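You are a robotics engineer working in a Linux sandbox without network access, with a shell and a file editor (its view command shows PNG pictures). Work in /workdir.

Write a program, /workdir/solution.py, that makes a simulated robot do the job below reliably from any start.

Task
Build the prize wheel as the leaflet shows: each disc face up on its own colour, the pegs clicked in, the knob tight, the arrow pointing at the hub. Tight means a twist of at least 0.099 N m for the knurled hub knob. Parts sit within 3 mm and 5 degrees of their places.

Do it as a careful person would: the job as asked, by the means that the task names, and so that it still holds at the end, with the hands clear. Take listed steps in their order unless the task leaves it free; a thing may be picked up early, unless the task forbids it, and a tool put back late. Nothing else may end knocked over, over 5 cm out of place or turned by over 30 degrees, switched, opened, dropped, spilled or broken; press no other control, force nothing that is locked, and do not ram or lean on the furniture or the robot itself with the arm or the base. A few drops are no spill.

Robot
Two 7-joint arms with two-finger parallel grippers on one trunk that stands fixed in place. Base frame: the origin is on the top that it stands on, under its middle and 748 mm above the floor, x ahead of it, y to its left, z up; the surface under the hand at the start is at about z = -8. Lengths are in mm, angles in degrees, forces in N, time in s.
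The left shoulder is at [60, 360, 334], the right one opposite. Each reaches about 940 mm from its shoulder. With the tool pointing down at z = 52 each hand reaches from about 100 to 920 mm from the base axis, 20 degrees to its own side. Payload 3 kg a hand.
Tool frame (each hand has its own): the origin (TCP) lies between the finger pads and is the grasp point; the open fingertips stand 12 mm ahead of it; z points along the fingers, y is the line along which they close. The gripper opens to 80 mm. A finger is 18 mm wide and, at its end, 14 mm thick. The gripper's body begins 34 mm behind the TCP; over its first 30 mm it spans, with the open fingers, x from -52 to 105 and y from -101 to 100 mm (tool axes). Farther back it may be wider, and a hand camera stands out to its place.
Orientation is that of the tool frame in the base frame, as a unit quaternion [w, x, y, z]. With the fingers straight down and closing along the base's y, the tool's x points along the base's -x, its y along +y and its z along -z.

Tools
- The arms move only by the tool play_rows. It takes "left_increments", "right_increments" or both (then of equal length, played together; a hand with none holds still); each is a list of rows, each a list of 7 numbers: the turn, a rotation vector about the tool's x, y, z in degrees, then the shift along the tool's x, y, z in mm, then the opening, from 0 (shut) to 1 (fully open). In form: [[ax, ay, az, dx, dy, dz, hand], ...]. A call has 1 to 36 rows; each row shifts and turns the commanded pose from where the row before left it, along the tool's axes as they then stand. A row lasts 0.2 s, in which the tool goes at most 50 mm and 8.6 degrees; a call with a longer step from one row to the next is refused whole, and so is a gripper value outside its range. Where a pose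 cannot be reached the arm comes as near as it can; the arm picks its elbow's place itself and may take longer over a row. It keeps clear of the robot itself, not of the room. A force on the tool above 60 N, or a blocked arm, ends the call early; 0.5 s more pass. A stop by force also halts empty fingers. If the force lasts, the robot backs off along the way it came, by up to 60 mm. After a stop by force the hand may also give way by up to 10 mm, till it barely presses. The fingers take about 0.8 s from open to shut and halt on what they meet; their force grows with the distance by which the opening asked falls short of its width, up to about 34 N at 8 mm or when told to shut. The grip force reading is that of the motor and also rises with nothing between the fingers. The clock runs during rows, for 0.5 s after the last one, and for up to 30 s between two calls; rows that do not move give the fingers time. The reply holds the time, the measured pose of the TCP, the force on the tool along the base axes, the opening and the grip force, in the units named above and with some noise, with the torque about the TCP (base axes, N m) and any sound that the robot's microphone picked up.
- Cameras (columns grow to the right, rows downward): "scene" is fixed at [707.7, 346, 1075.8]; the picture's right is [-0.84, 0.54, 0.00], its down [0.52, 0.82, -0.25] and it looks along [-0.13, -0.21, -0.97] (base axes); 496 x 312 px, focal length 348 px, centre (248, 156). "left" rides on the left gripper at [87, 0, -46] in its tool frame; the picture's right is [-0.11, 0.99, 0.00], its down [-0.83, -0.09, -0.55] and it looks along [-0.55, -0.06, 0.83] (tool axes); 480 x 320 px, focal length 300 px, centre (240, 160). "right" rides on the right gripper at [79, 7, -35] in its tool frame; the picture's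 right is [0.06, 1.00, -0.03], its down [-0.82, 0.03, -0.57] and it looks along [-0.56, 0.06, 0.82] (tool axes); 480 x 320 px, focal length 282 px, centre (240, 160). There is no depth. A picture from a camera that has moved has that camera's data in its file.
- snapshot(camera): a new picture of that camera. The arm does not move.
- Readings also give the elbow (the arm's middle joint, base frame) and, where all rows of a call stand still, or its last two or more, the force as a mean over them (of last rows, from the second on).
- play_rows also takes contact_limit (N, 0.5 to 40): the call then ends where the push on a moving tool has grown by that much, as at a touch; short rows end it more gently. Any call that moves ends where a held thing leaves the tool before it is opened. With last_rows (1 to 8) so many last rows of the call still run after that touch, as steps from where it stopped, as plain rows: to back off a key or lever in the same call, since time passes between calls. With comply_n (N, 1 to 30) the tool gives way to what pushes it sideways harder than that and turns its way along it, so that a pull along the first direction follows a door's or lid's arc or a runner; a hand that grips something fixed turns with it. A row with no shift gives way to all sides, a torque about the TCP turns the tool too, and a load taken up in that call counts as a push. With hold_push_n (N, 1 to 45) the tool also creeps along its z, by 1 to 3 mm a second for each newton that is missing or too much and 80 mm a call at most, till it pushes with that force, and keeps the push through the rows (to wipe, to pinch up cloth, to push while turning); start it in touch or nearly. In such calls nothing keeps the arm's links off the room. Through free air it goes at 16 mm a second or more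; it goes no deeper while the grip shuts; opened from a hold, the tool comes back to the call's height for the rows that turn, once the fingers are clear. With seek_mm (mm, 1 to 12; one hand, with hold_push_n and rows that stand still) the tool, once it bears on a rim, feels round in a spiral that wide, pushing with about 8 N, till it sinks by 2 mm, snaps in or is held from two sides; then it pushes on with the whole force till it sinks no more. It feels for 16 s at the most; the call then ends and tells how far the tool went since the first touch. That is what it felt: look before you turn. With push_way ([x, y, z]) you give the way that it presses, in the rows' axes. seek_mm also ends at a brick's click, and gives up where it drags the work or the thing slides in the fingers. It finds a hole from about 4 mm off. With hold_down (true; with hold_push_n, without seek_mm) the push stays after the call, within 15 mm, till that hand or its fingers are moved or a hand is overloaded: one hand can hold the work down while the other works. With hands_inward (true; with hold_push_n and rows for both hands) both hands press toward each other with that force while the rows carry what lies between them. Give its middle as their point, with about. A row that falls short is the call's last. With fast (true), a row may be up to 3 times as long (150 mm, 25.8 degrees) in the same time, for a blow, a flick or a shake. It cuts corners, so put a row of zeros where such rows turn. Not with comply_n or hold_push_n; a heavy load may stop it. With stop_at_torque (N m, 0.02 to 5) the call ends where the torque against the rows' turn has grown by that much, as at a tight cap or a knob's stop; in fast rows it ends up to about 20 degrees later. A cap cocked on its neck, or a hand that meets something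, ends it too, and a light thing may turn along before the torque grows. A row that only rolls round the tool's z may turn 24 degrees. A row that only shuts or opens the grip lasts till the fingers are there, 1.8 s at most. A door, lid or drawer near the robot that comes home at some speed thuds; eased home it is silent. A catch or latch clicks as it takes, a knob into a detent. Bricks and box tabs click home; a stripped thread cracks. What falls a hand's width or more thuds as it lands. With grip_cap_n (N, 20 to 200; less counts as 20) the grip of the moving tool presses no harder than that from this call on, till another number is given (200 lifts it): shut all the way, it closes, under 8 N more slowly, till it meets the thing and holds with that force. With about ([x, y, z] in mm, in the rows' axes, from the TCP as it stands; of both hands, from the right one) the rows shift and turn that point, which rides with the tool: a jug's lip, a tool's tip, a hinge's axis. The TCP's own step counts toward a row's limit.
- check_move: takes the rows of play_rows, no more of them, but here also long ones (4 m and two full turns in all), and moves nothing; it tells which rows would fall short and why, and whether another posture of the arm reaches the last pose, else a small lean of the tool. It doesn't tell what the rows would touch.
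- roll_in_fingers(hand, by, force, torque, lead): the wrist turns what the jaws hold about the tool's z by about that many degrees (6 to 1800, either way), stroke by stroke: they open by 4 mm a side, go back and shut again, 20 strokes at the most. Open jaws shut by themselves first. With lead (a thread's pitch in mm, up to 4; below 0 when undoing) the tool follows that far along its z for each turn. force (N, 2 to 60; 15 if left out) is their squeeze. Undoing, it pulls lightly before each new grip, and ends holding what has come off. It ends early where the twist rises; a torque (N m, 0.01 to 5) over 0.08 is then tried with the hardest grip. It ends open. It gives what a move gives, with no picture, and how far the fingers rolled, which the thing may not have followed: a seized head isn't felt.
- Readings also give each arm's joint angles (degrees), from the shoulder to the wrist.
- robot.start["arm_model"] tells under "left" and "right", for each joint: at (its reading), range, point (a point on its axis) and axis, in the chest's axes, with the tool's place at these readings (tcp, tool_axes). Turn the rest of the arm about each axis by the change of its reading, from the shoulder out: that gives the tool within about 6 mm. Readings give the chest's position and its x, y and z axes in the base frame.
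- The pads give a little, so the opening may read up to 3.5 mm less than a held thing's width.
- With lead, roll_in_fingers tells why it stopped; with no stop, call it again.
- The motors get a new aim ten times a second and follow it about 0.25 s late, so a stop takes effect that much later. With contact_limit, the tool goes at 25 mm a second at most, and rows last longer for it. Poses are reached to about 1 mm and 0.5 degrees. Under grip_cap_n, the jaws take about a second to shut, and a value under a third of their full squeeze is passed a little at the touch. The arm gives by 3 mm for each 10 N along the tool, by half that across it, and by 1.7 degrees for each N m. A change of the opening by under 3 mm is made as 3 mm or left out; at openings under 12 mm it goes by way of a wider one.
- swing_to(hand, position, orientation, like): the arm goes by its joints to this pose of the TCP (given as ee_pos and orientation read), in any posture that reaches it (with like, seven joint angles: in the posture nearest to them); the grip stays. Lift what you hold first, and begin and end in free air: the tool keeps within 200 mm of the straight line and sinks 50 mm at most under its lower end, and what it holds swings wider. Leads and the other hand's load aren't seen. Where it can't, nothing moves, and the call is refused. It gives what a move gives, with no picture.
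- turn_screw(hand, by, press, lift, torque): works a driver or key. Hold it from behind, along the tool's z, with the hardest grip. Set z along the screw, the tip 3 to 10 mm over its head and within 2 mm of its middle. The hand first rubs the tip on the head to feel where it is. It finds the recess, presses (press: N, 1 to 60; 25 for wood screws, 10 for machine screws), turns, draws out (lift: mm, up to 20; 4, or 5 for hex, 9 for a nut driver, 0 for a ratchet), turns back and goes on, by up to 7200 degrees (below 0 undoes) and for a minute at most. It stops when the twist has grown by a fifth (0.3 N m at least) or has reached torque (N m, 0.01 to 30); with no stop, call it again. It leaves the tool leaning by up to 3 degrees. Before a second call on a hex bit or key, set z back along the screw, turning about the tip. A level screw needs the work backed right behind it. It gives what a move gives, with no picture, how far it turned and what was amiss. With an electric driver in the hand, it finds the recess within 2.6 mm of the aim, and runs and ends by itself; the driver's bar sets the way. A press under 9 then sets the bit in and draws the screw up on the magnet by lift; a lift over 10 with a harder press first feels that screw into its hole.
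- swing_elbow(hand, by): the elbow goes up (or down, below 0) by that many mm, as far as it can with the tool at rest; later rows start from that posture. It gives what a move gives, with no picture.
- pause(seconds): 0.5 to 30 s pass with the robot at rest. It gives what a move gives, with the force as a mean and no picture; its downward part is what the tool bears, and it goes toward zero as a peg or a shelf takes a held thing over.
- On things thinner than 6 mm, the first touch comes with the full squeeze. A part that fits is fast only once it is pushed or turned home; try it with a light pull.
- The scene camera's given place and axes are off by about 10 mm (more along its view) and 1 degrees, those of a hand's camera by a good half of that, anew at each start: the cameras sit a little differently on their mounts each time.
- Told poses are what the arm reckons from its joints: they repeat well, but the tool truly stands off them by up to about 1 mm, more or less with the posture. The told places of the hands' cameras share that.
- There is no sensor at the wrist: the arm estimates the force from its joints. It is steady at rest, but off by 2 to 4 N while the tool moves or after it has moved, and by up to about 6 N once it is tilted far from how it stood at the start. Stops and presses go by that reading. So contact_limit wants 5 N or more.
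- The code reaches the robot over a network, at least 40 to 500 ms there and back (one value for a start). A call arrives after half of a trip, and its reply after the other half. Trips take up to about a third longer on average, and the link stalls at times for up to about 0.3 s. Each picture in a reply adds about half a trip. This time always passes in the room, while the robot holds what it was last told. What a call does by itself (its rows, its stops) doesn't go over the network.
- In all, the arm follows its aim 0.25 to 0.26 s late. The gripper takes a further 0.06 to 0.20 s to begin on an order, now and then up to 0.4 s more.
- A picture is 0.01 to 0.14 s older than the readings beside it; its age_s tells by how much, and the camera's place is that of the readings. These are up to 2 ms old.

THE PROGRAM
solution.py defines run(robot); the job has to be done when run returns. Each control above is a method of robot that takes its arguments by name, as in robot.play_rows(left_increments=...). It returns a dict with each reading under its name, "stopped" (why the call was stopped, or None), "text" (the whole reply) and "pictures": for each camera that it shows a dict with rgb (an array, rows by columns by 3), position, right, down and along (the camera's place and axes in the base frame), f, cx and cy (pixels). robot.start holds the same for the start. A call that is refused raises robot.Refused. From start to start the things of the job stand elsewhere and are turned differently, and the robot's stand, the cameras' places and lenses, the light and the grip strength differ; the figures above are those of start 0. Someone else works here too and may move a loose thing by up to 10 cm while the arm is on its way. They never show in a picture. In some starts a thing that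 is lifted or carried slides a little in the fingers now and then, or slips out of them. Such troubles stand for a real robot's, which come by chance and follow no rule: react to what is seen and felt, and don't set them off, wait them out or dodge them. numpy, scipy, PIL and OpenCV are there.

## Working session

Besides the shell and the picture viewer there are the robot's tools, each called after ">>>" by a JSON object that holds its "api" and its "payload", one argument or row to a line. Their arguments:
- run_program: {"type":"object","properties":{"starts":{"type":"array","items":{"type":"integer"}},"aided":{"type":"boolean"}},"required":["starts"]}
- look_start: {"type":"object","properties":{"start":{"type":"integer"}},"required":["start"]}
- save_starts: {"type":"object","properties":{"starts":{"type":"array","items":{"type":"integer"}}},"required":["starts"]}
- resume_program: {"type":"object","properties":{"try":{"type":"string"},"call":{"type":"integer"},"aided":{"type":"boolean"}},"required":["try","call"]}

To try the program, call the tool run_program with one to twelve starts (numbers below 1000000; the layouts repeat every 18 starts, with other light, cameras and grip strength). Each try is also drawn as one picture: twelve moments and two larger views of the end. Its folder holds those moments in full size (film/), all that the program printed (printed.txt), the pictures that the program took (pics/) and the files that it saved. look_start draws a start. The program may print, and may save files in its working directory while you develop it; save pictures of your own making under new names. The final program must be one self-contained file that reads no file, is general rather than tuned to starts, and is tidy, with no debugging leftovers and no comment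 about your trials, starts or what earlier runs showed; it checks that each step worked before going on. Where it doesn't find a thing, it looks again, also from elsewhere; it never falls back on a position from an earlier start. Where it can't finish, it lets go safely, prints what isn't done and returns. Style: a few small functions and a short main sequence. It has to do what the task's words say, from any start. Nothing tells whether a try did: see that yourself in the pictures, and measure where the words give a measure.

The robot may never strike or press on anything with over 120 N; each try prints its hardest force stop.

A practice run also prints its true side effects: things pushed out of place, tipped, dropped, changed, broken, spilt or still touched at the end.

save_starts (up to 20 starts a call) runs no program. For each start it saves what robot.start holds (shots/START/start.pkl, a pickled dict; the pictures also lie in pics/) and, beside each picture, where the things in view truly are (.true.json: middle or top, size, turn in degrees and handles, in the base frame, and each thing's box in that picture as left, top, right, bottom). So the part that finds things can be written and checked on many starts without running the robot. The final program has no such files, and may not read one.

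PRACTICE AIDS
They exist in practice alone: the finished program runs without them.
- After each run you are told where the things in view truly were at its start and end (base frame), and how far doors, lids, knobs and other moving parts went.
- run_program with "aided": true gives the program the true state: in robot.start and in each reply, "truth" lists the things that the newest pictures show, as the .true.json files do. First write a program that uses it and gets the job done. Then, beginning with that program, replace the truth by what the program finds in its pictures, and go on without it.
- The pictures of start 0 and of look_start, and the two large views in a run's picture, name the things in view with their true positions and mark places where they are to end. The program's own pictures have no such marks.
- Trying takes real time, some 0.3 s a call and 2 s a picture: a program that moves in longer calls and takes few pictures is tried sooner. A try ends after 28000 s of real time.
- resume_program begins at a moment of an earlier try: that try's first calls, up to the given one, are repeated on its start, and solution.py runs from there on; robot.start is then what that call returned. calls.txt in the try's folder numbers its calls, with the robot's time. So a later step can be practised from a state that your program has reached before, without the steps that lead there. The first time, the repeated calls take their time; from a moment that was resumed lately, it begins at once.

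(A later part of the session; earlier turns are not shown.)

>>> {"api": "run_program", "payload": {
  "starts": [137,138,139,140,141,142,143,144],
  "aided": true
}}

```text
start 137: the program ran to its end; ended at 1456 s after 721 calls; force stops 0; side effects: none; picture: runs/048_start137/film.png
truly, at the start (base frame, mm): prize wheel stand middle [522.0, 20.0, 31.0], turned 92.0 degrees; nylon bearing middle [721.0, -185.0, 11.0], turned -76.0 degrees; six-colour prize wheel middle [508.0, -258.0, 23.0], turned -30.0 degrees; red prize disc middle [332.0, 324.0, 0.0], turned -120.0 degrees; yellow prize disc middle [433.0, 231.0, 13.0], turned -135.0 degrees; green prize disc middle [460.0, 421.0, 13.0], turned -151.0 degrees; orange prize disc middle [353.0, 438.0, 11.0], turned -20.0 degrees; blue prize disc middle [502.0, 255.0, 13.0], turned -149.0 degrees; purple prize disc middle [483.0, 343.0, 13.0], turned 180.0 degrees; pointer post middle [680.0, -336.0, 43.0], turned -160.0 degrees; arrow pointer middle [624.0, 540.0, -2.0], turned 10.0 degrees; rim peg middle [536.0, 190.0, -2.0], turned 22.0 degrees; rim peg middle [601.0, 263.0, 11.0], turned 100.0 degrees; rim peg middle [635.0, 356.0, 11.0], turned 178.0 degrees; rim peg middle [685.0, 181.0, -2.0], turned 83.0 degrees; rim peg middle [635.0, 277.0, 22.0], turned -75.0 degrees
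truly, at the end (base frame, mm): prize wheel stand middle [523.0, 19.0, 31.0], turned 92.0 degrees; six-colour prize wheel middle [523.0, 19.0, 43.0], turned 79.0 degrees; red prize disc middle [535.0, 85.0, 41.0], turned -99.0 degrees; yellow prize disc middle [472.0, 63.0, 41.0], turned -130.0 degrees; green prize disc middle [460.0, -3.0, 41.0], turned -147.0 degrees; orange prize disc middle [511.0, -46.0, 41.0], turned -81.0 degrees; blue prize disc middle [573.0, -24.0, 41.0], turned -143.0 degrees; purple prize disc middle [586.0, 41.0, 41.0], turned -176.0 degrees; pointer post middle [417.0, 118.0, 51.0], turned -133.0 degrees; arrow pointer middle [424.0, 111.0, 81.0], turned 137.0 degrees; rim peg middle [459.0, -55.0, 52.0], turned 159.0 degrees; rim peg middle [555.0, -73.0, 52.0], turned -145.0 degrees; rim peg middle [426.0, 38.0, 52.0], turned -116.0 degrees; rim peg middle [490.0, 112.0, 52.0], turned -162.0 degrees; rim peg middle [587.0, 94.0, 52.0], turned -26.0 degrees; rim peg middle [619.0, 1.0, 52.0], turned 85.0 degrees
Mishap: the disc is no longer where it was
end 1455.5 calls 721 pics 163 MB 269

start 138: the program ran to its end; ended at 1395 s after 749 calls; force stops 0; side effects: none; picture: runs/048_start138/film.png
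truly, at the start (base frame, mm): prize wheel stand middle [472.0, 20.0, 31.0], turned 74.0 degrees; nylon bearing middle [561.0, -207.0, 13.0], turned 102.0 degrees; six-colour prize wheel middle [426.0, -292.0, 24.0], turned 36.0 degrees; red prize disc middle [352.0, 271.0, 15.0], turned -168.0 degrees; yellow prize disc middle [446.0, 416.0, 15.0], turned 51.0 degrees; green prize disc middle [365.0, 346.0, 15.0], turned -30.0 degrees; orange prize disc middle [370.0, 408.0, 15.0], turned -126.0 degrees; blue prize disc middle [473.0, 323.0, 15.0], turned 81.0 degrees; purple prize disc middle [441.0, 257.0, 15.0], turned 7.0 degrees; pointer post middle [601.0, -328.0, 42.0], turned 28.0 degrees; arrow pointer middle [548.0, 432.0, 13.0], turned 131.0 degrees; rim peg middle [577.0, 172.0, 2.0], turned -25.0 degrees; rim peg middle [512.0, 268.0, 13.0], turned 56.0 degrees; rim peg middle [569.0, 370.0, 13.0], turned 129.0 degrees; rim peg middle [653.0, 152.0, 2.0], turned 145.0 degrees; rim peg middle [618.0, 277.0, 13.0], turned -128.0 degrees
truly, at the end (base frame, mm): prize wheel stand middle [475.0, 11.0, 31.0], turned 60.0 degrees; six-colour prize wheel middle [475.0, 11.0, 42.0], turned 91.0 degrees; red prize disc middle [474.0, 71.0, 40.0], turned -122.0 degrees; yellow prize disc middle [422.0, 41.0, 40.0], turned 52.0 degrees; green prize disc middle [423.0, -19.0, 40.0], turned -165.0 degrees; orange prize disc middle [475.0, -49.0, 40.0], turned 173.0 degrees; blue prize disc middle [527.0, -18.0, 40.0], turned 82.0 degrees; purple prize disc middle [526.0, 42.0, 40.0], turned 9.0 degrees; pointer post middle [441.0, 137.0, 49.0], turned 105.0 degrees; arrow pointer middle [444.0, 128.0, 76.0], turned 106.0 degrees; rim peg middle [431.0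, -66.0, 50.0], turned 118.0 degrees; rim peg middle [386.0, 10.0, 50.0], turned 105.0 degrees; rim peg middle [520.0, -65.0, 50.0], turned -135.0 degrees; rim peg middle [430.0, 87.0, 50.0], turned -151.0 degrees; rim peg middle [563.0, 12.0, 51.0], turned 74.0 degrees; rim peg middle [518.0, 88.0, 50.0], turned 151.0 degrees
Mishap: the bearing slid in the fingers
Mishap: the disc is no longer where it was
Mishap: the peg slipped out of the fingers
end 1394.8 calls 749 pics 174 MB 262

start 139: the program ran to its end; ended at 1380 s after 771 calls; force stops 1, the hardest at 60 N; side effects: none; picture: runs/048_start139/film.png
truly, at the start (base frame, mm): prize wheel stand middle [486.0, 77.0, 28.0], turned 76.0 degrees; nylon bearing middle [672.0, -53.0, -3.0], turned 29.0 degrees; six-colour prize wheel middle [462.0, -256.0, 20.0], turned -28.0 degrees; red prize disc middle [393.0, 282.0, 10.0], turned -140.0 degrees; yellow prize disc middle [478.0, 466.0, 10.0], turned 22.0 degrees; green prize disc middle [406.0, 370.0, 10.0], turned 70.0 degrees; orange prize disc middle [388.0, 447.0, 10.0], turned 62.0 degrees; blue prize disc middle [511.0, 287.0, 10.0], turned -126.0 degrees; purple prize disc middle [480.0, 396.0, 10.0], turned -76.0 degrees; pointer post middle [624.0, -325.0, 39.0], turned -90.0 degrees; arrow pointer middle [636.0, 535.0, -3.0], turned -25.0 degrees; rim peg middle [548.0, 213.0, -3.0], turned 120.0 degrees; rim peg middle [591.0, 344.0, 19.0], turned 151.0 degrees; rim peg middle [575.0, 394.0, 19.0], turned 149.0 degrees; rim peg middle [665.0, 161.0, -3.0], turned -38.0 degrees; rim peg middle [631.0, 339.0, 9.0], turned 45.0 degrees
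truly, at the end (base frame, mm): prize wheel stand middle [486.0, 77.0, 28.0], turned 75.0 degrees; six-colour prize wheel middle [486.0, 77.0, 39.0], turned 48.0 degrees; red prize disc middle [528.0, 123.0, 36.0], turned -76.0 degrees; yellow prize disc middle [467.0, 135.0, 36.0], turned -19.0 degrees; green prize disc middle [425.0, 89.0, 36.0], turned 18.0 degrees; orange prize disc middle [445.0, 30.0, 36.0], turned -41.0 degrees; blue prize disc middle [506.0, 18.0, 36.0], turned 162.0 degrees; purple prize disc middle [547.0, 64.0, 36.0], turned -58.0 degrees; pointer post middle [418.0, 193.0, 46.0], turned -59.0 degrees; arrow pointer middle [423.0, 185.0, 74.0], turned 121.0 degrees; rim peg middle [554.0, 16.0, 47.0], turned -142.0 degrees; rim peg middle [505.0, 166.0, 47.0], turned -132.0 degrees; rim peg middle [418.0, 137.0, 47.0], turned 108.0 degrees; rim peg middle [399.0, 48.0, 47.0], turned -112.0 degrees; rim peg middle [468.0, -13.0, 47.0], turned -177.0 degrees; rim peg middle [573.0, 106.0, 47.0], turned 123.0 degrees
Mishap: the disc is no longer where it was
end 1379.6 calls 771 pics 170 MB 270

start 140: the program ran to its end; ended at 1243 s after 638 calls; force stops 0; side effects: none; picture: runs/048_start140/film.png
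truly, at the start (base frame, mm): prize wheel stand middle [488.0, 36.0, 37.0], turned 79.0 degrees; nylon bearing middle [628.0, -220.0, 18.0], turned -22.0 degrees; six-colour prize wheel middle [477.0, -269.0, 30.0], turned -10.0 degrees; red prize disc middle [539.0, 280.0, 19.0], turned 40.0 degrees; yellow prize disc middle [437.0, 217.0, 19.0], turned -123.0 degrees; green prize disc middle [437.0, 313.0, 19.0], turned -64.0 degrees; blue prize disc middle [546.0, 438.0, 14.0], turned -139.0 degrees; purple prize disc middle [499.0, 219.0, 19.0], turned -99.0 degrees; pointer post middle [628.0, -365.0, 48.0], turned -54.0 degrees; arrow pointer middle [692.0, 408.0, 18.0], turned -106.0 degrees; rim peg middle [592.0, 234.0, 18.0], turned 139.0 degrees; rim peg middle [622.0, 273.0, 29.0], turned -162.0 degrees; rim peg middle [617.0, 302.0, 29.0], turned 45.0 degrees; rim peg middle [699.0, 180.0, 18.0], turned 101.0 degrees; rim peg middle [722.0, 266.0, 18.0], turned -65.0 degrees; rim peg middle [656.0, 333.0, 18.0], turned 81.0 degrees
truly, at the end (base frame, mm): prize wheel stand middle [487.0, 33.0, 37.0], turned 78.0 degrees; six-colour prize wheel middle [487.0, 32.0, 48.0], turned 77.0 degrees; red prize disc middle [500.0, 94.0, 46.0], turned 86.0 degrees; yellow prize disc middle [440.0, 75.0, 46.0], turned -90.0 degrees; green prize disc middle [427.0, 13.0, 46.0], turned -98.0 degrees; orange prize disc middle [473.0, -29.0, 46.0], turned -73.0 degrees; blue prize disc middle [533.0, -10.0, 46.0], turned 116.0 degrees; purple prize disc middle [547.0, 51.0, 46.0], turned -142.0 degrees; pointer post middle [412.0, 147.0, 55.0], turned -57.0 degrees; arrow pointer middle [417.0, 139.0, 84.0], turned 122.0 degrees; rim peg middle [577.0, 12.0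, 56.0], turned 92.0 degrees; rim peg middle [424.0, -36.0, 57.0], turned -114.0 degrees; rim peg middle [549.0, 101.0, 56.0], turned 92.0 degrees; rim peg middle [459.0, 121.0, 56.0], turned -176.0 degrees; rim peg middle [396.0, 52.0, 56.0], turned 61.0 degrees; rim peg middle [515.0, -56.0, 56.0], turned -147.0 degrees
Mishap: the disc is no longer where it was
end 1242.4 calls 638 pics 154 MB 256

start 141: the program ran to its end; ended at 392 s after 152 calls; force stops 0; side effects: none; picture: runs/048_start141/film.png
truly, at the start (base frame, mm): prize wheel stand middle [479.0, 70.0, 35.0], turned 83.0 degrees; nylon bearing middle [645.0, -116.0, 16.0], turned 87.0 degrees; six-colour prize wheel middle [460.0, -197.0, 28.0], turned -31.0 degrees; red prize disc middle [405.0, 410.0, 17.0], turned 9.0 degrees; yellow prize disc middle [489.0, 241.0, 17.0], turned -76.0 degrees; green prize disc middle [394.0, 334.0, 17.0], turned -151.0 degrees; orange prize disc middle [398.0, 498.0, 5.0], turned -41.0 degrees; blue prize disc middle [514.0, 321.0, 17.0], turned 112.0 degrees; purple prize disc middle [515.0, 449.0, 17.0], turned -33.0 degrees; pointer post middle [622.0, -280.0, 47.0], turned 19.0 degrees; arrow pointer middle [618.0, 539.0, 4.0], turned -119.0 degrees; rim peg middle [538.0, 246.0, 16.0], turned -176.0 degrees; rim peg middle [654.0, 282.0, 16.0], turned 124.0 degrees; rim peg middle [587.0, 357.0, 27.0], turned -35.0 degrees; rim peg middle [667.0, 194.0, 4.0], turned 175.0 degrees; rim peg middle [694.0, 312.0, 16.0], turned -46.0 degrees
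truly, at the end (base frame, mm): prize wheel stand middle [479.0, 70.0, 35.0], turned 83.0 degrees; nylon bearing middle [479.0, 70.0, 23.0], turned 155.0 degrees; six-colour prize wheel middle [485.0, -203.0, 41.0], turned 95.0 degrees; red prize disc middle [405.0, 410.0, 17.0], turned 9.0 degrees; yellow prize disc middle [489.0, 241.0, 17.0], turned -76.0 degrees; green prize disc middle [394.0, 334.0, 17.0], turned -151.0 degrees; orange prize disc middle [398.0, 498.0, 5.0], turned -41.0 degrees; blue prize disc middle [514.0, 321.0, 17.0], turned 112.0 degrees; purple prize disc middle [515.0, 449.0, 17.0], turned -33.0 degrees; pointer post middle [622.0, -280.0, 47.0], turned 19.0 degrees; arrow pointer middle [618.0, 539.0, 4.0], turned -119.0 degrees; rim peg middle [538.0, 246.0, 16.0], turned -176.0 degrees; rim peg middle [654.0, 282.0, 16.0], turned 124.0 degrees; rim peg middle [587.0, 357.0, 27.0], turned -35.0 degrees; rim peg middle [667.0, 194.0, 4.0], turned 175.0 degrees; rim peg middle [694.0, 312.0, 16.0], turned -46.0 degrees
Mishap: the stand is no longer where it was
Mishap: the stand is no longer where it was
Mishap: the wheel did not go home
Mishap: the wheel did not go home
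Mishap: the wheel did not go home
Mishap: the wheel did not go home
Mishap: the wheel did not go home
Mishap: the wheel did not go home
Not done: wheel, knob, disc, peg, post, arrow
end 392.2 calls 152 pics 38 MB 240

start 142: the program ran to its end; ended at 1599 s after 760 calls; force stops 0; side effects: none; picture: runs/048_start142/film.png
truly, at the start (base frame, mm): prize wheel stand middle [486.0, 58.0, 33.0], turned 100.0 degrees; nylon bearing middle [651.0, -159.0, 13.0], turned 12.0 degrees; six-colour prize wheel middle [500.0, -235.0, 25.0], turned -36.0 degrees; red prize disc middle [426.0, 430.0, 15.0], turned 29.0 degrees; yellow prize disc middle [476.0, 328.0, 15.0], turned 49.0 degrees; green prize disc middle [390.0, 247.0, 15.0], turned -94.0 degrees; orange prize disc middle [273.0, 434.0, 2.0], turned -78.0 degrees; blue prize disc middle [349.0, 397.0, 15.0], turned 94.0 degrees; purple prize disc middle [462.0, 247.0, 15.0], turned 82.0 degrees; pointer post middle [672.0, -312.0, 45.0], turned 144.0 degrees; arrow pointer middle [501.0, 570.0, 1.0], turned 3.0 degrees; rim peg middle [526.0, 240.0, 13.0], turned 124.0 degrees; rim peg middle [612.0, 306.0, 13.0], turned -132.0 degrees; rim peg middle [559.0, 419.0, 13.0], turned 89.0 degrees; rim peg middle [628.0, 234.0, 0.0], turned -98.0 degrees; rim peg middle [650.0, 347.0, 13.0], turned 86.0 degrees
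truly, at the end (base frame, mm): prize wheel stand middle [486.0, 57.0, 33.0], turned 99.0 degrees; six-colour prize wheel middle [486.0, 57.0, 45.0], turned 56.0 degrees; red prize disc middle [523.0, 112.0, 43.0], turned 40.0 degrees; yellow prize disc middle [457.0, 116.0, 43.0], turned 30.0 degrees; green prize disc middle [420.0, 62.0, 43.0], turned 52.0 degrees; orange prize disc middle [448.0, 2.0, 43.0], turned 173.0 degrees; blue prize disc middle [515.0, -2.0, 43.0], turned 75.0 degrees; purple prize disc middle [552.0, 53.0, 43.0], turned 152.0 degrees; pointer post middle [369.0, 142.0, 52.0], turned 144.0 degrees; arrow pointer middle [377.0, 136.0, 83.0], turned 145.0 degrees; rim peg middle [405.0, 111.0, 54.0], turned -140.0 degrees; rim peg middle [398.0, 14.0, 54.0], turned 129.0 degrees; rim peg middle [566.0, 3.0, 54.0], turned -139.0 degrees; rim peg middle [492.0, 154.0, 54.0], turned -110.0 degrees; rim peg middle [479.0, -40.0, 54.0], turned -167.0 degrees; rim peg middle [573.0, 100.0, 54.0], turned 131.0 degrees
Mishap: the disc is no longer where it was
end 1598.8 calls 760 pics 163 MB 254

start 143: the program ran to its end; ended at 1625 s after 776 calls; force stops 0; side effects: none; picture: runs/048_start143/film.png
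truly, at the start (base frame, mm): prize wheel stand middle [492.0, 57.0, 37.0], turned -93.0 degrees; nylon bearing middle [663.0, -116.0, 18.0], turned -73.0 degrees; six-colour prize wheel middle [467.0, -217.0, 29.0], turned -14.0 degrees; red prize disc middle [426.0, 341.0, 19.0], turned -29.0 degrees; yellow prize disc middle [506.0, 396.0, 19.0], turned 6.0 degrees; green prize disc middle [384.0, 280.0, 7.0], turned 105.0 degrees; orange prize disc middle [420.0, 475.0, 7.0], turned -32.0 degrees; blue prize disc middle [482.0, 249.0, 19.0], turned 158.0 degrees; purple prize disc middle [550.0, 353.0, 19.0], turned 6.0 degrees; pointer post middle [613.0, -275.0, 48.0], turned -140.0 degrees; arrow pointer middle [650.0, 435.0, 18.0], turned 38.0 degrees; rim peg middle [667.0, 255.0, 18.0], turned 44.0 degrees; rim peg middle [633.0, 291.0, 18.0], turned 117.0 degrees; rim peg middle [621.0, 369.0, 28.0], turned 40.0 degrees; rim peg middle [677.0, 156.0, 6.0], turned 104.0 degrees; rim peg middle [704.0, 292.0, 18.0], turned 154.0 degrees
truly, at the end (base frame, mm): prize wheel stand middle [492.0, 54.0, 37.0], turned -94.0 degrees; six-colour prize wheel middle [492.0, 54.0, 48.0], turned 55.0 degrees; red prize disc middle [528.0, 105.0, 46.0], turned -4.0 degrees; yellow prize disc middle [465.0, 111.0, 46.0], turned -14.0 degrees; green prize disc middle [429.0, 59.0, 46.0], turned -96.0 degrees; orange prize disc middle [455.0, 3.0, 46.0], turned 37.0 degrees; blue prize disc middle [518.0, -3.0, 46.0], turned 77.0 degrees; purple prize disc middle [554.0, 48.0, 46.0], turned 2.0 degrees; pointer post middle [581.0, -48.0, 55.0], turned -138.0 degrees; arrow pointer middle [575.0, -41.0, 83.0], turned -48.0 degrees; rim peg middle [483.0, -38.0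, 56.0], turned -170.0 degrees; rim peg middle [576.0, 92.0, 56.0], turned 99.0 degrees; rim peg middle [408.0, 16.0, 56.0], turned 165.0 degrees; rim peg middle [500.0, 146.0, 56.0], turned 173.0 degrees; rim peg middle [416.0, 107.0, 56.0], turned -111.0 degrees; rim peg middle [567.0, 0.0, 56.0], turned 41.0 degrees
Mishap: the peg is stuck in its socket
end 1624.7 calls 776 pics 163 MB 256

start 144: the program ran to its end; ended at 1427 s after 686 calls; force stops 0; side effects: none; picture: runs/048_start144/film.png
truly, at the start (base frame, mm): prize wheel stand middle [511.0, 15.0, 30.0], turned 95.0 degrees; nylon bearing middle [642.0, -191.0, 11.0], turned 160.0 degrees; six-colour prize wheel middle [468.0, -267.0, 23.0], turned -127.0 degrees; red prize disc middle [514.0, 432.0, 12.0], turned 16.0 degrees; yellow prize disc middle [407.0, 376.0, 12.0], turned 111.0 degrees; green prize disc middle [480.0, 348.0, 12.0], turned 98.0 degrees; orange prize disc middle [368.0, 284.0, 12.0], turned 136.0 degrees; blue prize disc middle [426.0, 438.0, 12.0], turned 64.0 degrees; purple prize disc middle [430.0, 264.0, 12.0], turned -127.0 degrees; pointer post middle [631.0, -354.0, 42.0], turned -149.0 degrees; arrow pointer middle [589.0, 513.0, -2.0], turned 98.0 degrees; rim peg middle [564.0, 171.0, -2.0], turned -85.0 degrees; rim peg middle [571.0, 255.0, 22.0], turned 24.0 degrees; rim peg middle [592.0, 339.0, 22.0], turned 128.0 degrees; rim peg middle [695.0, 117.0, -2.0], turned 23.0 degrees; rim peg middle [657.0, 219.0, 10.0], turned 156.0 degrees
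truly, at the end (base frame, mm): prize wheel stand middle [512.0, 14.0, 30.0], turned 95.0 degrees; six-colour prize wheel middle [511.0, 14.0, 42.0], turned -23.0 degrees; red prize disc middle [571.0, -11.0, 39.0], turned 84.0 degrees; yellow prize disc middle [563.0, 53.0, 39.0], turned 118.0 degrees; green prize disc middle [503.0, 78.0, 39.0], turned 61.0 degrees; orange prize disc middle [452.0, 39.0, 39.0], turned -80.0 degrees; blue prize disc middle [460.0, -26.0, 39.0], turned 40.0 degrees; purple prize disc middle [520.0, -51.0, 39.0], turned 180.0 degrees; pointer post middle [403.0, 104.0, 49.0], turned -130.0 degrees; arrow pointer middle [411.0, 97.0, 79.0], turned 140.0 degrees; rim peg middle [417.0, 2.0, 50.0], turned -8.0 degrees; rim peg middle [454.0, 90.0, 50.0], turned -30.0 degrees; rim peg middle [569.0, -62.0, 50.0], turned 72.0 degrees; rim peg middle [548.0, 102.0, 50.0], turned 159.0 degrees; rim peg middle [606.0, 26.0, 50.0], turned 84.0 degrees; rim peg middle [474.0, -74.0, 50.0], turned 37.0 degrees
Mishap: the peg is no longer where it was
end 1426.5 calls 686 pics 158 MB 272
```

```bash
cd /workdir; cat lg.sh; W=170 ./lg.sh 048_start141 40 110 | head -120
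```

```text
#!/bin/bash
# lg.sh run from to [exclude]
grep -v "${4:-TRAVEL\|close_in\|PIC}" runs/$1/log.txt | awk -v a=$2 -v b=$3 '{if ($1 ~ /^[0-9]+$/) c=$1} c>=a && c<=b' | sed 's/, / /g; s/  */ /g' | cut -c1-${W:-190}
 43 78.8 r lower.feel_to 20 [479.9 70.6 80.4] F [-1.2 -0.9 1.8] w 53.3 g32 q [ 8 115 -7 34 -18] {'stopped': 'TOUCH'}
 43 78.8 LOWER 31.6 off [0.2 0.1]
 44 80.1 r seat.feel_to 13 [479.8 70.5 80.3] F [-2.3 -1.1 0.7] w 53.3 g33 q [ 8 115 -7 34 -18] {'stopped': 'TOUCH'}
 45 84.5 r seat.seek 7 [478.9 69.7 38.9] F [-1.3 -1.1 1.9] w 53.3 g33 q [ 7 115 -9 29 -17] {'stopped': 'it sank and bears again or is held from two sides; the commanded p
 46 85.7 r let_go.open 1 [478.9 69.7 38.9] F [-1.3 -1.4 1.6] w 62.3 g0 q [ 7 115 -9 29 -17] 
 47 86.8 r let_go.move 2 [479.4 69.5 73.6] F [-0.4 0.3 -0.4] w 62.3 g0 q [ 8 116 -8 32 -17] 
 47 86.8 ===== bearing_is_on
 48 90.1 r travel.fly 12 [475.9 105.3 180.8] F [0.5 -0.3 1.3] w 62.3 g0 q [-8 85 1 82 76] 
 50 93.2 r travel.fly 10 [480.2 31.3 180.3] F [-2.7 0.3 0.2] w 62.3 g0 q [ 4 123 0 39 -6] 
 51 93.2 VIEW_FIXTURE spindle [479.2 70.3 15.8] tilt 0 ERR [0.2 0.3 0.4] true tilt 0 prize [([241.0 241.0 75.0] [-2.0 73.0])]
 52 93.2 ===== wheel_is_on
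 53 97.0 r travel.fly 9 [443.4 -142.0 182.4] F [-0.1 1.0 -0.6] w 62.3 g0 q [ -8 131 -9 64 67] 
 55 100.3 r travel.fly 11 [446.7 -254.7 180.0] F [-0.9 1.7 -0.6] w 62.3 g0 q [-23 157 -6 32 -31] 
 56 100.3 INSPECT guess [ 460.2 -196.9 18. ] 0.00 -> wheel [ 460.1 -196.9 18. ] tilt 0 ERR [0.1 0.1 0. ] true tilt 0 six-co c 0.57
 56 100.3 BEST_GRIP [ 460.1 -196.9 38.1] x [-1. 0. -0.] open 48 crowd 0.1 z [ 0. -0. -1.]
 57 107.5 r travel.fly 8 [459.4 -196.5 96.6] F [-2.4 -1.4 -0.5] w 48.2 g0 q [-15 150 8 21 17] 
 62 114.5 r grasp.feel_to 10 [460.6 -196.5 38.5] F [0.7 -0.7 1.8] w 48.2 g0 q [-10 148 14 13 13] 
 63 116.3 r grip.open 1 [460.3 -196.6 38.5] F [-0.4 0.3 0.7] w 34.0 g33 q [ -9 148 14 13 12] 
 64 117.3 r grip.open 1 [460.5 -196.6 38.5] F [-2.2 0.6 2.5] w 34.0 g33 q [ -9 148 14 12 12] 
 65 118.6 r lift.move 3 [459.9 -196.5 62.9] F [-2.0 -0.2 -3.6] w 34.0 g33 q [-12 149 11 16 15] 
 66 121.7 r travel.fly 11 [480.0 70.3 122.2] F [-1.1 -0.2 -2.7] w 34.0 g33 q [ 4 116 -3 38 -35] 
 67 121.7 HOVER goal [479.2 70.7 57.7] x [-0.1 -1. -0. ] crowd 0.4 held [ 0.5 0. 20.5] wheel [479.9 69.8 101.7] tilt 0 ERR [-0. -0.2 -0.3] true tilt 0 six-co
 68 121.7 PRINT Mishap: the stand is no longer where it was
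 69 123.9 r recover.move 2 [480.1 70.2 152.2] F [-0.4 -2.0 -3.2] w 34.0 g33 q [ 5 116 -3 41 -36] 
 69 123.9 ===== wheel_is_on
 70 126.7 r travel.fly 9 [463.8 21.0 122.5] F [-0.8 0.8 -2.9] w 34.0 g34 q [ -7 126 4 33 32] 
 71 126.7 HOVER goal [464. 20.9 57.7] x [-1. -0.1 -0. ] crowd 0.4 held [ 0.5 0. 20.5] wheel [463.4 21. 102. ] tilt 0 ERR [ 0.4 -0. 0. ] true tilt 0 six-co
 72 126.7 PRINT Mishap: the stand is no longer where it was
 73 128.9 r recover.move 2 [463.9 21.3 152.9] F [-1.2 0.6 -4.9] w 34.0 g33 q [ -7 126 3 37 33] 
 73 128.9 ===== wheel_is_on
 74 132.2 r travel.fly 12 [466.8 36.8 122.6] F [-1.8 -0.7 -1.7] w 34.0 g33 q [ 11 123 -7 35 -79] 
 75 132.2 HOVER goal [466.7 37.4 57.7] x [ 0.6 -0.8 -0. ] crowd 0.4 held [ 0.5 0. 20.5] wheel [467.1 36.4 102.1] tilt 0 ERR [ 0.1 -0.6 0.1] true tilt 0 six-co
 80 138.2 r lower.feel_to 23 [466.7 37.8 101.3] F [-0.5 -0.3 -1.7] w 34.0 g33 q [ 10 123 -9 32 -78] {'stopped': 'TOUCH'}
 80 138.2 LOWER 43.6 off [-0. 0.4]
 81 139.4 r seat.feel_to 18 [466.8 37.9 101.2] F [-1.3 0.2 -1.7] w 34.0 g33 q [ 11 123 -9 32 -78] {'stopped': 'TOUCH'}
 82 156.8 r seat.seek 7 [468.0 37.2 99.6] F [-0.8 -3.4 5.8] w 34.0 g34 q [ 12 123 -10 32 -78] {'the righ': '[0.8 -0.9 -1.5]'}
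 83 158.0 r seat.feel_to 17 [466.9 37.4 99.3] F [-1.1 -1.8 -0.2] w 34.0 g33 q [ 12 124 -10 32 -78] {'stopped': 'TOUCH'}
 84 175.3 r seat.seek 7 [461.4 38.2 98.9] F [-1.0 -6.3 8.8] w 34.0 g33 q [ 12 124 -10 31 -75] {'the righ': '[-5.1 0.5 -0.5]'}
 85 176.3 r ease_off.move 1 [461.1 38.9 99.2] F [1.5 -3.9 2.7] w 34.0 g32 q [ 12 124 -10 32 -75] 
 85 176.3 PRINT Mishap: the wheel did not go home
 86 177.5 r recover.move 2 [460.3 39.8 128.1] F [0.1 0.1 -4.9] w 34.0 g33 q [ 14 124 -9 36 -76] 
 86 177.5 ===== wheel_is_on
 87 180.2 r travel.fly 9 [467.2 37.6 122.6] F [-1.6 1.1 -2.2] w 34.0 g33 q [ 2 124 -2 35 -8] 
 88 180.2 HOVER goal [467.3 37.4 57.7] x [-0.6 -0.8 -0. ] crowd 0.4 held [ 0.5 0. 20.5] wheel [467. 37.3 102.1] tilt 0 ERR [-1. -0.8 -0.9] true tilt 8 six-co
 93 186.6 r lower.feel_to 22 [467.3 37.5 97.2] F [-0.8 -0.3 -1.6] w 34.0 g33 q [ 2 123 -2 32 -7] {'stopped': 'TOUCH'}
 93 186.6 LOWER 39.5 off [0. 0.1]
 94 187.8 r seat.feel_to 16 [467.3 37.4 97.2] F [-1.0 -1.5 -1.7] w 34.0 g33 q [ 2 123 -2 32 -7] {'stopped': 'TOUCH'}
 95 205.0 r seat.seek 7 [465.3 37.0 91.0] F [-2.6 -6.6 6.0] w 34.0 g33 q [ 4 123 -3 31 -10] {'the righ': '[-2.2 -0.2 -5.8]'}
 96 206.1 r seat.feel_to 14 [464.2 37.5 91.0] F [-2.8 -3.2 0.4] w 34.0 g33 q [ 4 123 -3 32 -10] {'stopped': 'TOUCH'}
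 97 217.7 r seat.seek 7 [460.6 29.9 84.2] F [-0.2 -3.7 5.8] w 34.0 g33 q [ 4 125 -4 30 -9] {'the righ': '[-4.4 -8.8 -7.2]'}
 97 217.7 PRINT Mishap: the wheel did not go home
 98 219.0 r recover.move 2 [458.7 30.8 111.7] F [-0.3 0.6 -4.4] w 34.0 g33 q [ 4 125 -4 33 -10] 
 98 219.0 ===== wheel_is_on
 99 221.8 r travel.fly 10 [467.5 37.1 122.2] F [-2.2 -1.1 -3.0] w 34.0 g33 q [ -8 123 6 35 62] 
 100 221.8 HOVER goal [467.5 36.9 57.7] x [-0.9 0.4 -0. ] crowd 0.4 held [ 0.5 0. 20.5] wheel [467. 37.3 101.7] tilt 0 ERR [-4. 1.3 -2.3] true tilt 24 six-co
 105 227.7 r lower.feel_to 22 [467.1 36.6 104.1] F [-1.5 0.6 -1.4] w 34.0 g33 q [ -7 123 6 33 62] {'stopped': 'TOUCH'}
 105 227.7 LOWER 46.4 off [-0.4 -0.3]
 106 229.0 r seat.feel_to 19 [467.1 36.6 104.1] F [-1.4 -0.3 -0.6] w 34.0 g32 q [ -7 123 6 33 62] {'stopped': 'TOUCH'}
 107 235.3 r seat.seek 7 [462.5 33.7 95.7] F [-1.8 0.0 -2.5] w 34.0 g32 q [ -1 129 13 21 50] {'stopped': 'it sank and bears again or is held from two sides; the commanded
 108 236.5 r seat.feel_to 16 [462.5 34.1 95.5] F [-1.7 -0.8 -1.2] w 34.0 g32 q [ -1 129 14 20 50] {'stopped': 'TOUCH'}
 109 248.4 r seat.seek 7 [453.2 32.2 87.2] F [-1.1 -0.1 -1.8] w 34.0 g33 q [ 6 133 18 13 41] {'stopped': 'it sank and bears again or is held from two sides; the commanded
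 109 248.4 PRINT Mishap: the wheel did not go home
 110 249.6 r recover.move 2 [452.2 26.2 116.2] F [-2.2 -0.9 -4.7] w 34.0 g33 q [ 5 135 18 16 42] 
 110 249.6 ===== wheel_is_on
```

View /workdir/runs/048_start141/film.png

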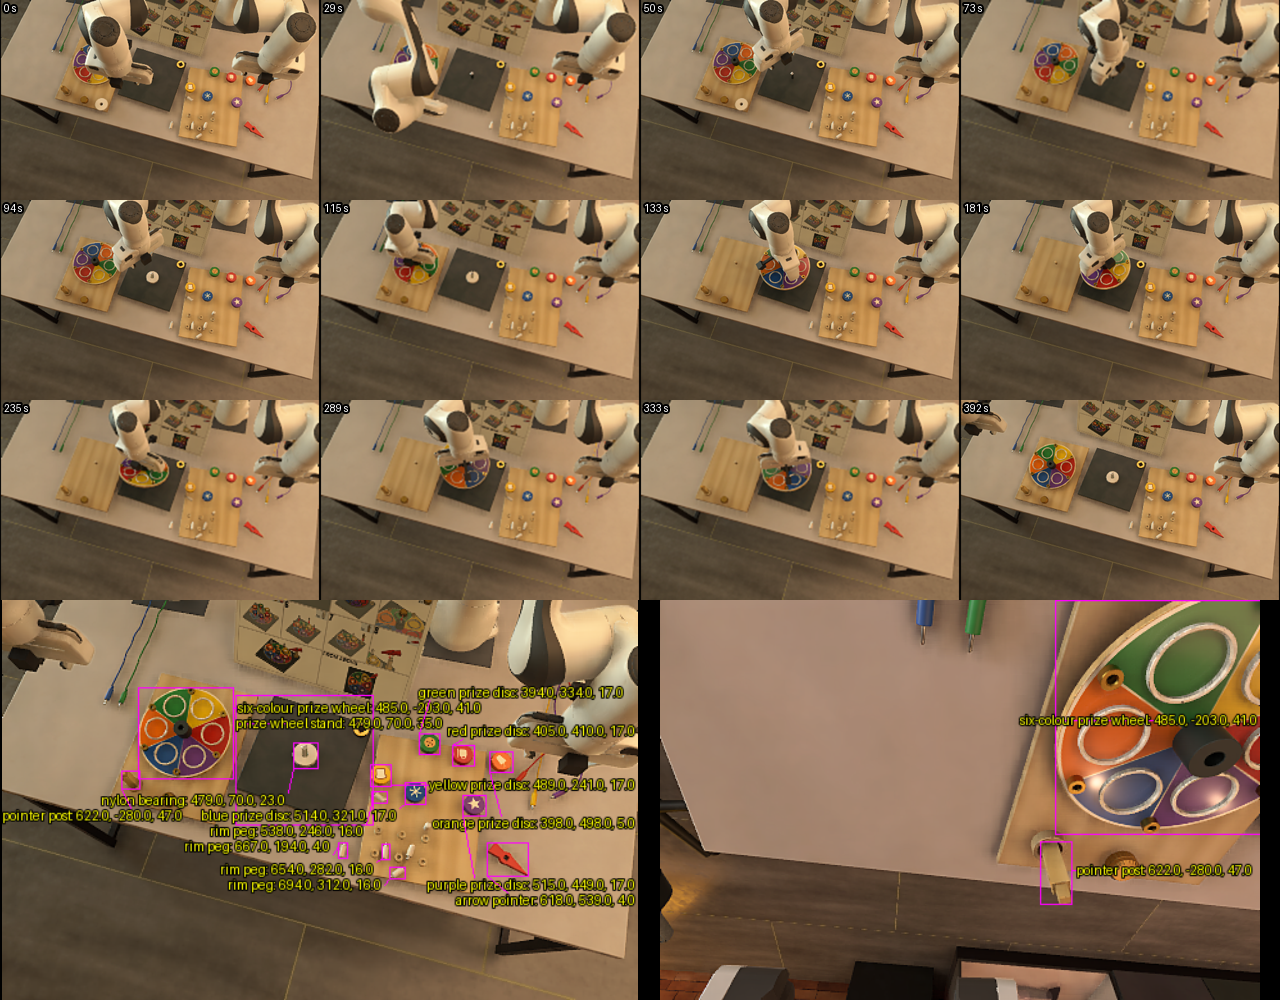

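```bash
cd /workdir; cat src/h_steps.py
```

```text
# ---------------------------------------------------------------- getting to know the bench

def find_large(bench, hand, part, xy, height_slack):
    """Look for a large part from high above the spot, then from round it; gives the thing and the view."""
    for offset in (0, 0), (60, 140), (60, -140):
        target = at_height(np.add(xy, offset), bench.table)
        view = bench.look(hand, target, 400, 0)
        guesses = resting(part, bench.size, along_sight(view, target, range(-height_slack, height_slack + 1, 16)))
        for score, thing in hunt(guesses, [view], 180, 5, (7, 7, height_slack / 5, 0, 0, 3))[:1]:
            if score > part.sure:
                return thing, view
    raise Mishap(f"the {part.name} is not to be seen")


def circle_wheel(bench, hand, target):
    ways = (300, 35, -70), (165, 25, -10), (215, 10, 60), (205, 42, 140)
    return [bench.look(hand, target, distance, slant, yaw - 40 * (hand is bench.left)) for distance, slant, yaw in ways]


def measure_wheel(bench):
    """The wheel tells the kit's size, the table's height and how the right camera sits."""
    hand = bench.right
    wheel, view = find_large(bench, hand, WHEEL, (500, -240), 48)
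    views = [view] + circle_wheel(bench, hand, (*wheel.place[:2], 25))
    wheel = calibrate(wheel, views, 20, 5)
    bench.size, bench.table = wheel.size, wheel.place[2] - 20.2 * wheel.size
    bench.loose.append(wheel)
    views += bench.scan(FRONT_RIGHT, (BEARING, KNOB, POST))
    board = Thing(BOARD, shift(45 * bench.size, 0, bench.table), bench.size)
    board.load = [board.fitting(RACK, shift(12 * Z))]
    guesses = [board.after(shift(wheel.place[:2], 0) @ turn(Z * yaw)) for yaw in range(-25, 26)]
    bench.find_board("right board", views, guesses, 4)


def find_stand(bench, hand):
    """Find the stand, its spindle and its socket for the post."""
    stand, view = find_large(bench, hand, STAND, (500, 60), 0)
    corners = [fit(stand.fitting(MORTISE, pose @ shift(CORNER, 0) @ turn(225 * Z)), [view], (1, 1, 0)) for pose in spun(90)]
    index = np.argmax([certainty(corner, [view]) for corner in corners])
    stand.pose = stand.pose @ spun(90)[index]
    bench.fixed.update(stand=stand, spindle=stand.fitting(SPINDLE, np.eye(4)), mortise=corners[index])


def stand_from_afar(bench):
    """Where the fixed camera sees the stand's middle, if it does."""
    picture = bench.robot.snapshot(camera="scene")["pictures"]["scene"]
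    view = View(picture, camera_pose(picture), Lens(), [])
    found = hunt(bench.fixed["stand"].twisted(range(-45, 45, 3)), [view], 160, 5, (5, 5, 0, 0, 0, 3))
    return found[0][1].place[:2] if found and found[0][0] > .6 * STAND.sure else np.full(2, np.nan)


def view_fixture(bench, hand, name):
    """Look closely at the spindle or the post's socket; gives it and the views."""
    for _ in range(2):
        if name in bench.fixed:
            views = bench.look_round(hand, bench.fixed[name].at([0, 0, 35]), 200)
            for _, guess in search([bench.fixed[name]], views, 30, 1.5)[:1]:
                seen = fit(guess, views, FLAT if guess.part is MORTISE else FLAT[:2])
                if support(seen, views) > seen.part.sure:
                    return seen, views
        find_stand(bench, hand)
    raise Mishap(f"the {name} is not to be seen")


def survey_left(bench):
    """Learn how the left camera sits, and find what lies on its side."""
    wheel = bench.fixed["wheel"]
    views = circle_wheel(bench, bench.left, wheel.at([0, 0, 10]))
    bench.fixed["wheel"] = wheel = calibrate(wheel, views, 0, 0)
    bench.hues = field_hues(wheel, views)
    views = bench.scan(BACK_LEFT, (DISC, ARROW)) + bench.scan(FRONT_LEFT[::-1], (DISC, ARROW, PEG))
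    board = Thing(BOARD, shift(540, 350, bench.table), bench.size)
    board.load = tuple(board.fitting(HOLDER, shift(x, y, 12)) for x in (65, 115) for y in (-90, -40, 10))
    bench.find_board("left board", views, board.twisted(range(-24, 25, 2)), 120)


def view_wheel(bench, hand):
    """Find the mounted wheel anew, as it turns freely; gives the views."""
    wheel = bench.fixed["wheel"]
    views = [bench.look(hand, wheel.at([0, 0, 5]), 260, 24, yaw) for yaw in (-60, 60)]
    for reach in 6, 110:
        for _, guess in search(wheel.twisted(range(-30, 30, 3)), views, reach, 3)[:1]:
            seen = fit(guess, views, FLAT)
            if support(seen, views) > WHEEL.sure:
                bench.move_stand(seen.place[:2])
                yaws = range(-40, 41, 2)
                scores = [support(stand, views, blur=2) for stand in bench.fixed["stand"].twisted(yaws)]
                bench.move_stand(seen.place[:2], yaws[np.argmax(scores)])
                bench.fixed["wheel"] = seen
                return views
    raise Mishap("the wheel is not to be seen on its stand")


def take_stock(bench, hand):
    """Note how the wheel is turned and what sits on it; gives the views."""
    views = view_wheel(bench, hand)
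    wheel = bench.fixed["wheel"]
    hues = field_hues(wheel, views)
    misfits = [np.nansum(abs(wrapped(np.roll(hues, -k) - bench.hues))) for k in range(6)]
    wheel.pose = wheel.pose @ spun(60)[np.argmin(misfits)]
    seated = {part: [wheel.fitting(part, pose) for pose in poses] for part, poses in SEATS.items()}
    bench.filled[DISC] = [k for k in bench.filled[DISC] if hand.held or emblem(seated[DISC][k], views) > EMBLEM]
    bench.filled[PEG] = [k for k in bench.filled[PEG] if not mouth_shade(seated[PEG][k], views) < DARK]
    wheel.load = wheel.fitting(KNOB, KNOB_SEAT), *(seated[part][k] for part in SEATS for k in bench.filled[part])
    return views


# ---------------------------------------------------------------- the leaflet's steps

def bearing_is_on(bench):
    if not bench.things():
        measure_wheel(bench)
    spindle, views = view_fixture(bench, bench.right, "spindle")
    bench.move_stand(spindle.place[:2])
    bench.scene_error = stand_from_afar(bench) - spindle.place[:2]
    return sits(spindle.fitting(BEARING, shift(0, 0, 1.2)), views)


def mount_bearing(bench):
    """The bearing slides the last bit by itself, as the spindle would meet the palm."""
    hand = take(bench, BEARING)
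    tip = hover(bench, hand, bench.fixed["spindle"], [shift(0, 0, 57) @ pose for pose in spun(15)], 25)
    seat(hand, raised(tip, -40), 40, 12)


def wheel_is_on(bench):
    if "wheel" in bench.fixed:
        view_wheel(bench, bench.right)
        survey_left(bench)
    return "wheel" in bench.fixed


def mount_wheel(bench):
    """The wheel blocks the hand's camera, so the fixed one has to tell whether the stand was moved meanwhile."""
    hand, spindle = take(bench, WHEEL), bench.fixed["spindle"]
    goal = hover(bench, hand, spindle, [shift(0, 0, 21.3) @ pose for pose in spun(15)], 65)
    seen = stand_from_afar(bench) - bench.scene_error
    if np.linalg.norm(seen - spindle.place[:2]) > 5:
        bench.move_stand(seen)
        raise Mishap("the stand is no longer where it was")
    wheel = hand.held.after(goal)
    seat(hand, goal, 45 * bench.size, 15)
    bench.fixed["wheel"] = wheel


def knob_is_tight(bench):
    views = view_wheel(bench, bench.right)
    wheel = bench.fixed["wheel"]
    knobs = [wheel.fitting(KNOB, raised(KNOB_SEAT, height)) for height in (0, 4, 8)]
    wheel.load = knobs[:1] if support(best_fit(knobs, views, (1, 1, 1)), views) > .7 * KNOB.sure else []
    return bench.tight and wheel.load


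def screw_knob(bench):
    """A knob that sits on the spindle is turned on from there; one that doesn't catch the thread is taken off again."""
    hand, wheel = bench.right, bench.fixed["wheel"]
    if wheel.load and not holder(bench):
        grips, hand.opening = [wheel.frame(raised(KNOB_SEAT @ grip, 6)) for grip in KNOB.grips], 45
        grip = grips[bench.choose(hand, grips)]
        bench.travel(hand, raised(grip, 30))
        lower(hand, raised(grip, 6), 6)
    else:
        hand = take(bench, KNOB)
        lower(hand, hover(bench, hand, wheel, [KNOB_SEAT @ pose for pose in spun(15)], 25), 10)
    hand.held, stop = None, None
    for _ in range(3):
        stop = stop or hand.call("roll_in_fingers", hand=hand.side, by=1800, lead=1.25, torque=.16)["stopped"]
    bench.tight = "twist" in (stop or "")
    if not stop:
        hand.call("roll_in_fingers", hand=hand.side, by=-720, lead=-1.25)
        if hand.width < KNOB.width * bench.size + 3:
            hand.grip(Thing(KNOB, hand.pose @ inverse(KNOB.grips[0]), bench.size))
            raise Slip("the knob does not catch the thread")
    let_go(hand)
    expect(bench.tight, "the knob does not get tight")


def discs_are_in(bench):
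    take_stock(bench, bench.left)
    return not bench.empty(DISC)


def field_for(bench, disc, empty):
    """The field of the disc's colour; the other discs help to tell near colours apart."""
    others = sorted((thing for thing in bench.loose if thing.part is DISC), key=lambda thing: -thing.score)
    misfit = np.array([wrapped(thing.hue - bench.hues[empty]) ** 2 for thing in [disc, *others][:len(empty)]])
    misfit[1:] = np.fmin(misfit[1:], 200)
    return empty[linear_sum_assignment(misfit)[1][0]]


def place_disc(bench):
    """A disc that stops high is taken again a quarter turn round, which centres it over its ring."""
    empty = bench.empty(DISC)
    hand = take(bench, DISC, len(empty))
    field = field_for(bench, hand.held, empty)
    for play in 1, 1.5, 2:
        goal = hover(bench, hand, bench.fixed["wheel"], [SEATS[DISC][field] @ pose for pose in spun(15)], 25)
        disc, height = hand.held.after(goal), lower(hand, goal, 4)
        let_go(hand)
        if height < play:
            return bench.filled[DISC].append(field)
        grips = [disc.frame(grip) for grip in from_above(17.5) if abs(disc.frame(grip)[:3, 1] @ goal[:3, 1]) < .55]
        grasp(hand, disc, grips[bench.choose(hand, grips)], 18)
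    raise Mishap("the disc does not sink into its ring")


def press_head(bench, peg, seated):
    """Click in with the shut fingers a peg that only went part of the way; gives whether it is home."""
    hand = bench.busy
    touch_top(bench, peg, 180)
    home = hand.click() or hand.pose[2, 3] - FINGERTIP < seated.at(17 * Z)[2] + 1
    hand.move(raised(hand.pose, 30))
    return home


def pegs_are_in(bench):
    """A peg that stands in a socket without having clicked is pressed home, or else taken out again."""
    views = take_stock(bench, bench.busy)
    for socket in bench.empty(PEG):
        seated = bench.fixed["wheel"].fitting(PEG, SEATS[PEG][socket])
        if mouth_shade(seated, views) > LIGHT and not holder(bench):
            closer = bench.look_round(bench.busy, seated.place)
            peg = bench.level_or_leaning(fit(seated.after(shift(4 * Z)), closer, (1, 1, 3)), closer)
            if certainty(peg, closer) < PEG.sure or not has_its_colour(peg, closer):
                continue
            if (peg.tilt < 12 or bench.troubles) and press_head(bench, peg, seated):
                bench.filled[PEG].append(socket)
                bench.doubt = None
                return pegs_are_in(bench)
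            pick(bench, peg, closer)
    return not bench.empty(PEG)


def place_peg(bench):
    """A peg that sinks without a click is let go, to be looked at; one that stays on the rim is tried a little aside."""
    hand, wheel = take(bench, PEG), bench.fixed["wheel"]
    socket = min(bench.empty(PEG), key=lambda k: wheel.frame(SEATS[PEG][k])[1, 3])
    for offset in (0, 0), (1.7, 0), (-1.7, 0), (0, 1.4), (0, -1.4), (3, 0), (-3, 0):
        goal = hover(bench, hand, wheel, [SEATS[PEG][socket] @ pose for pose in spun(180)], 24) @ shift(offset, 0)
        touch = lower(hand, goal, 10)
        if hand.click():
            bench.filled[PEG].append(socket)
            return let_go(hand, 40)
        if hand.short_of(goal) < touch - 3.2:
            bench.doubt = goal[:2, 3]
            return let_go(hand, 40)
        lift(hand)
    raise Mishap("the peg does not go into its socket")


def post_stands(bench):
    view_wheel(bench, bench.right)
    mortise, views = view_fixture(bench, bench.right, "mortise")
    bench.fixed["mortise"] = mortise
    mortise.pose = shift(mortise.place) @ turn(Z * bearing_of(bench.fixed["wheel"].place - mortise.place))
    post = mortise.fitting(POST, POST_SEAT)
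    bench.fixed.pop("post", None)
    if sits(post, views):
        bench.fixed["post"] = post
    return "post" in bench.fixed


def set_post(bench):
    hand = take(bench, POST)
    seat(hand, hover(bench, hand, bench.fixed["mortise"], [POST_SEAT @ pose for pose in spun(90)], 45), 12, 5)
    bench.fixed["post"] = bench.fixed["mortise"].fitting(POST, POST_SEAT)


def arrow_points(bench):
    """Whether the arrow sits on the post and points at the hub; one that sits amiss is taken off again."""
    post = bench.fixed["post"]
    aim = post.fitting(ARROW, ARROW_SEAT)
    views = bench.look_round(bench.left, aim.place)
    arrow = best_fit(aim.twisted(range(-10, 11, 5)), views, (2, 2, 3, 2, 2, 6))
    if holder(bench) or certainty(arrow, views) < ARROW.sure:
        bench.fixed["post"] = fit(post, views, (1, 1))
        expect(sits(post, views) or post_stands(bench), "the post no longer stands")
        return False
    if abs(bearing_of(arrow.local(bench.fixed["wheel"].place))) < 3.5 and abs(arrow.place[2] - aim.place[2]) < 2.8:
        bench.fixed["arrow"] = arrow
        return True
    pick(bench, arrow, views)
    return False


def fit_arrow(bench):
    post = bench.fixed["post"]
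    hand = take(bench, ARROW, aim=post.frame(ARROW_SEAT))
    seat(hand, hover(bench, hand, post, [ARROW_SEAT], 40), 14, 5)


# ---------------------------------------------------------------- the main sequence

DISCS, PEGS = (DISC, discs_are_in, place_disc), (PEG, pegs_are_in, place_peg)
STEPS = [(BEARING, bearing_is_on, mount_bearing),
         (WHEEL, wheel_is_on, mount_wheel),
         (KNOB, knob_is_tight, screw_knob),
         DISCS,
         PEGS,
         DISCS,  # one may have had to make room for a fallen peg
         (POST, post_stands, set_post),
         (ARROW, arrow_points, fit_arrow),
         DISCS, PEGS]  # a last look


def recover(bench, take_anew):
    """Draw back after a mishap, and remember what not to try again and where to look for the part."""
    bench.failed += bench.chosen
    with contextlib.suppress(Mishap):
        bench.busy.move(bench.busy.pose @ shift(-30 * Z))
        if take_anew and holder(bench):
            lay_down(bench, holder(bench))
    if not holder(bench):
        bench.troubles.append(bench.busy.pose[:2, 3])
        bench.doubt = bench.troubles[-1] if bench.doubt is None else bench.doubt


def carry_out(bench, part, is_done, work):
    mishaps = 0
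    for _ in range(25):
        bench.chosen = []
        try:
            if is_done(bench):
                bench.loose = [thing for thing in bench.loose if thing.part is not part]
                bench.doubt = None
                return True
            work(bench)
            bench.failed, bench.troubles, mishaps = [], [], 0
        except Mishap as mishap:
            print("Mishap:", mishap)
            mishaps += 1
            recover(bench, isinstance(mishap, Slip) or mishaps % 2 == 0 and part is not WHEEL)
            if mishaps > 7:
                break
    return False


def withdraw(bench, hand):
    with contextlib.suppress(Mishap):
        if hand.held:
            lay_down(bench, hand)
        bench.park(hand)


def run(robot):
    bench, done = Bench(robot), {part: False for part, _, _ in STEPS}
    try:
        for part, is_done, work in STEPS:
            done[part] = carry_out(bench, part, is_done, work)
            if not done[part]:
                break
    finally:
        if not all(done.values()):
            print("Not done:", ", ".join(part.name for part in done if not done[part]))
        for hand in bench.hands:
            withdraw(bench, hand)
```

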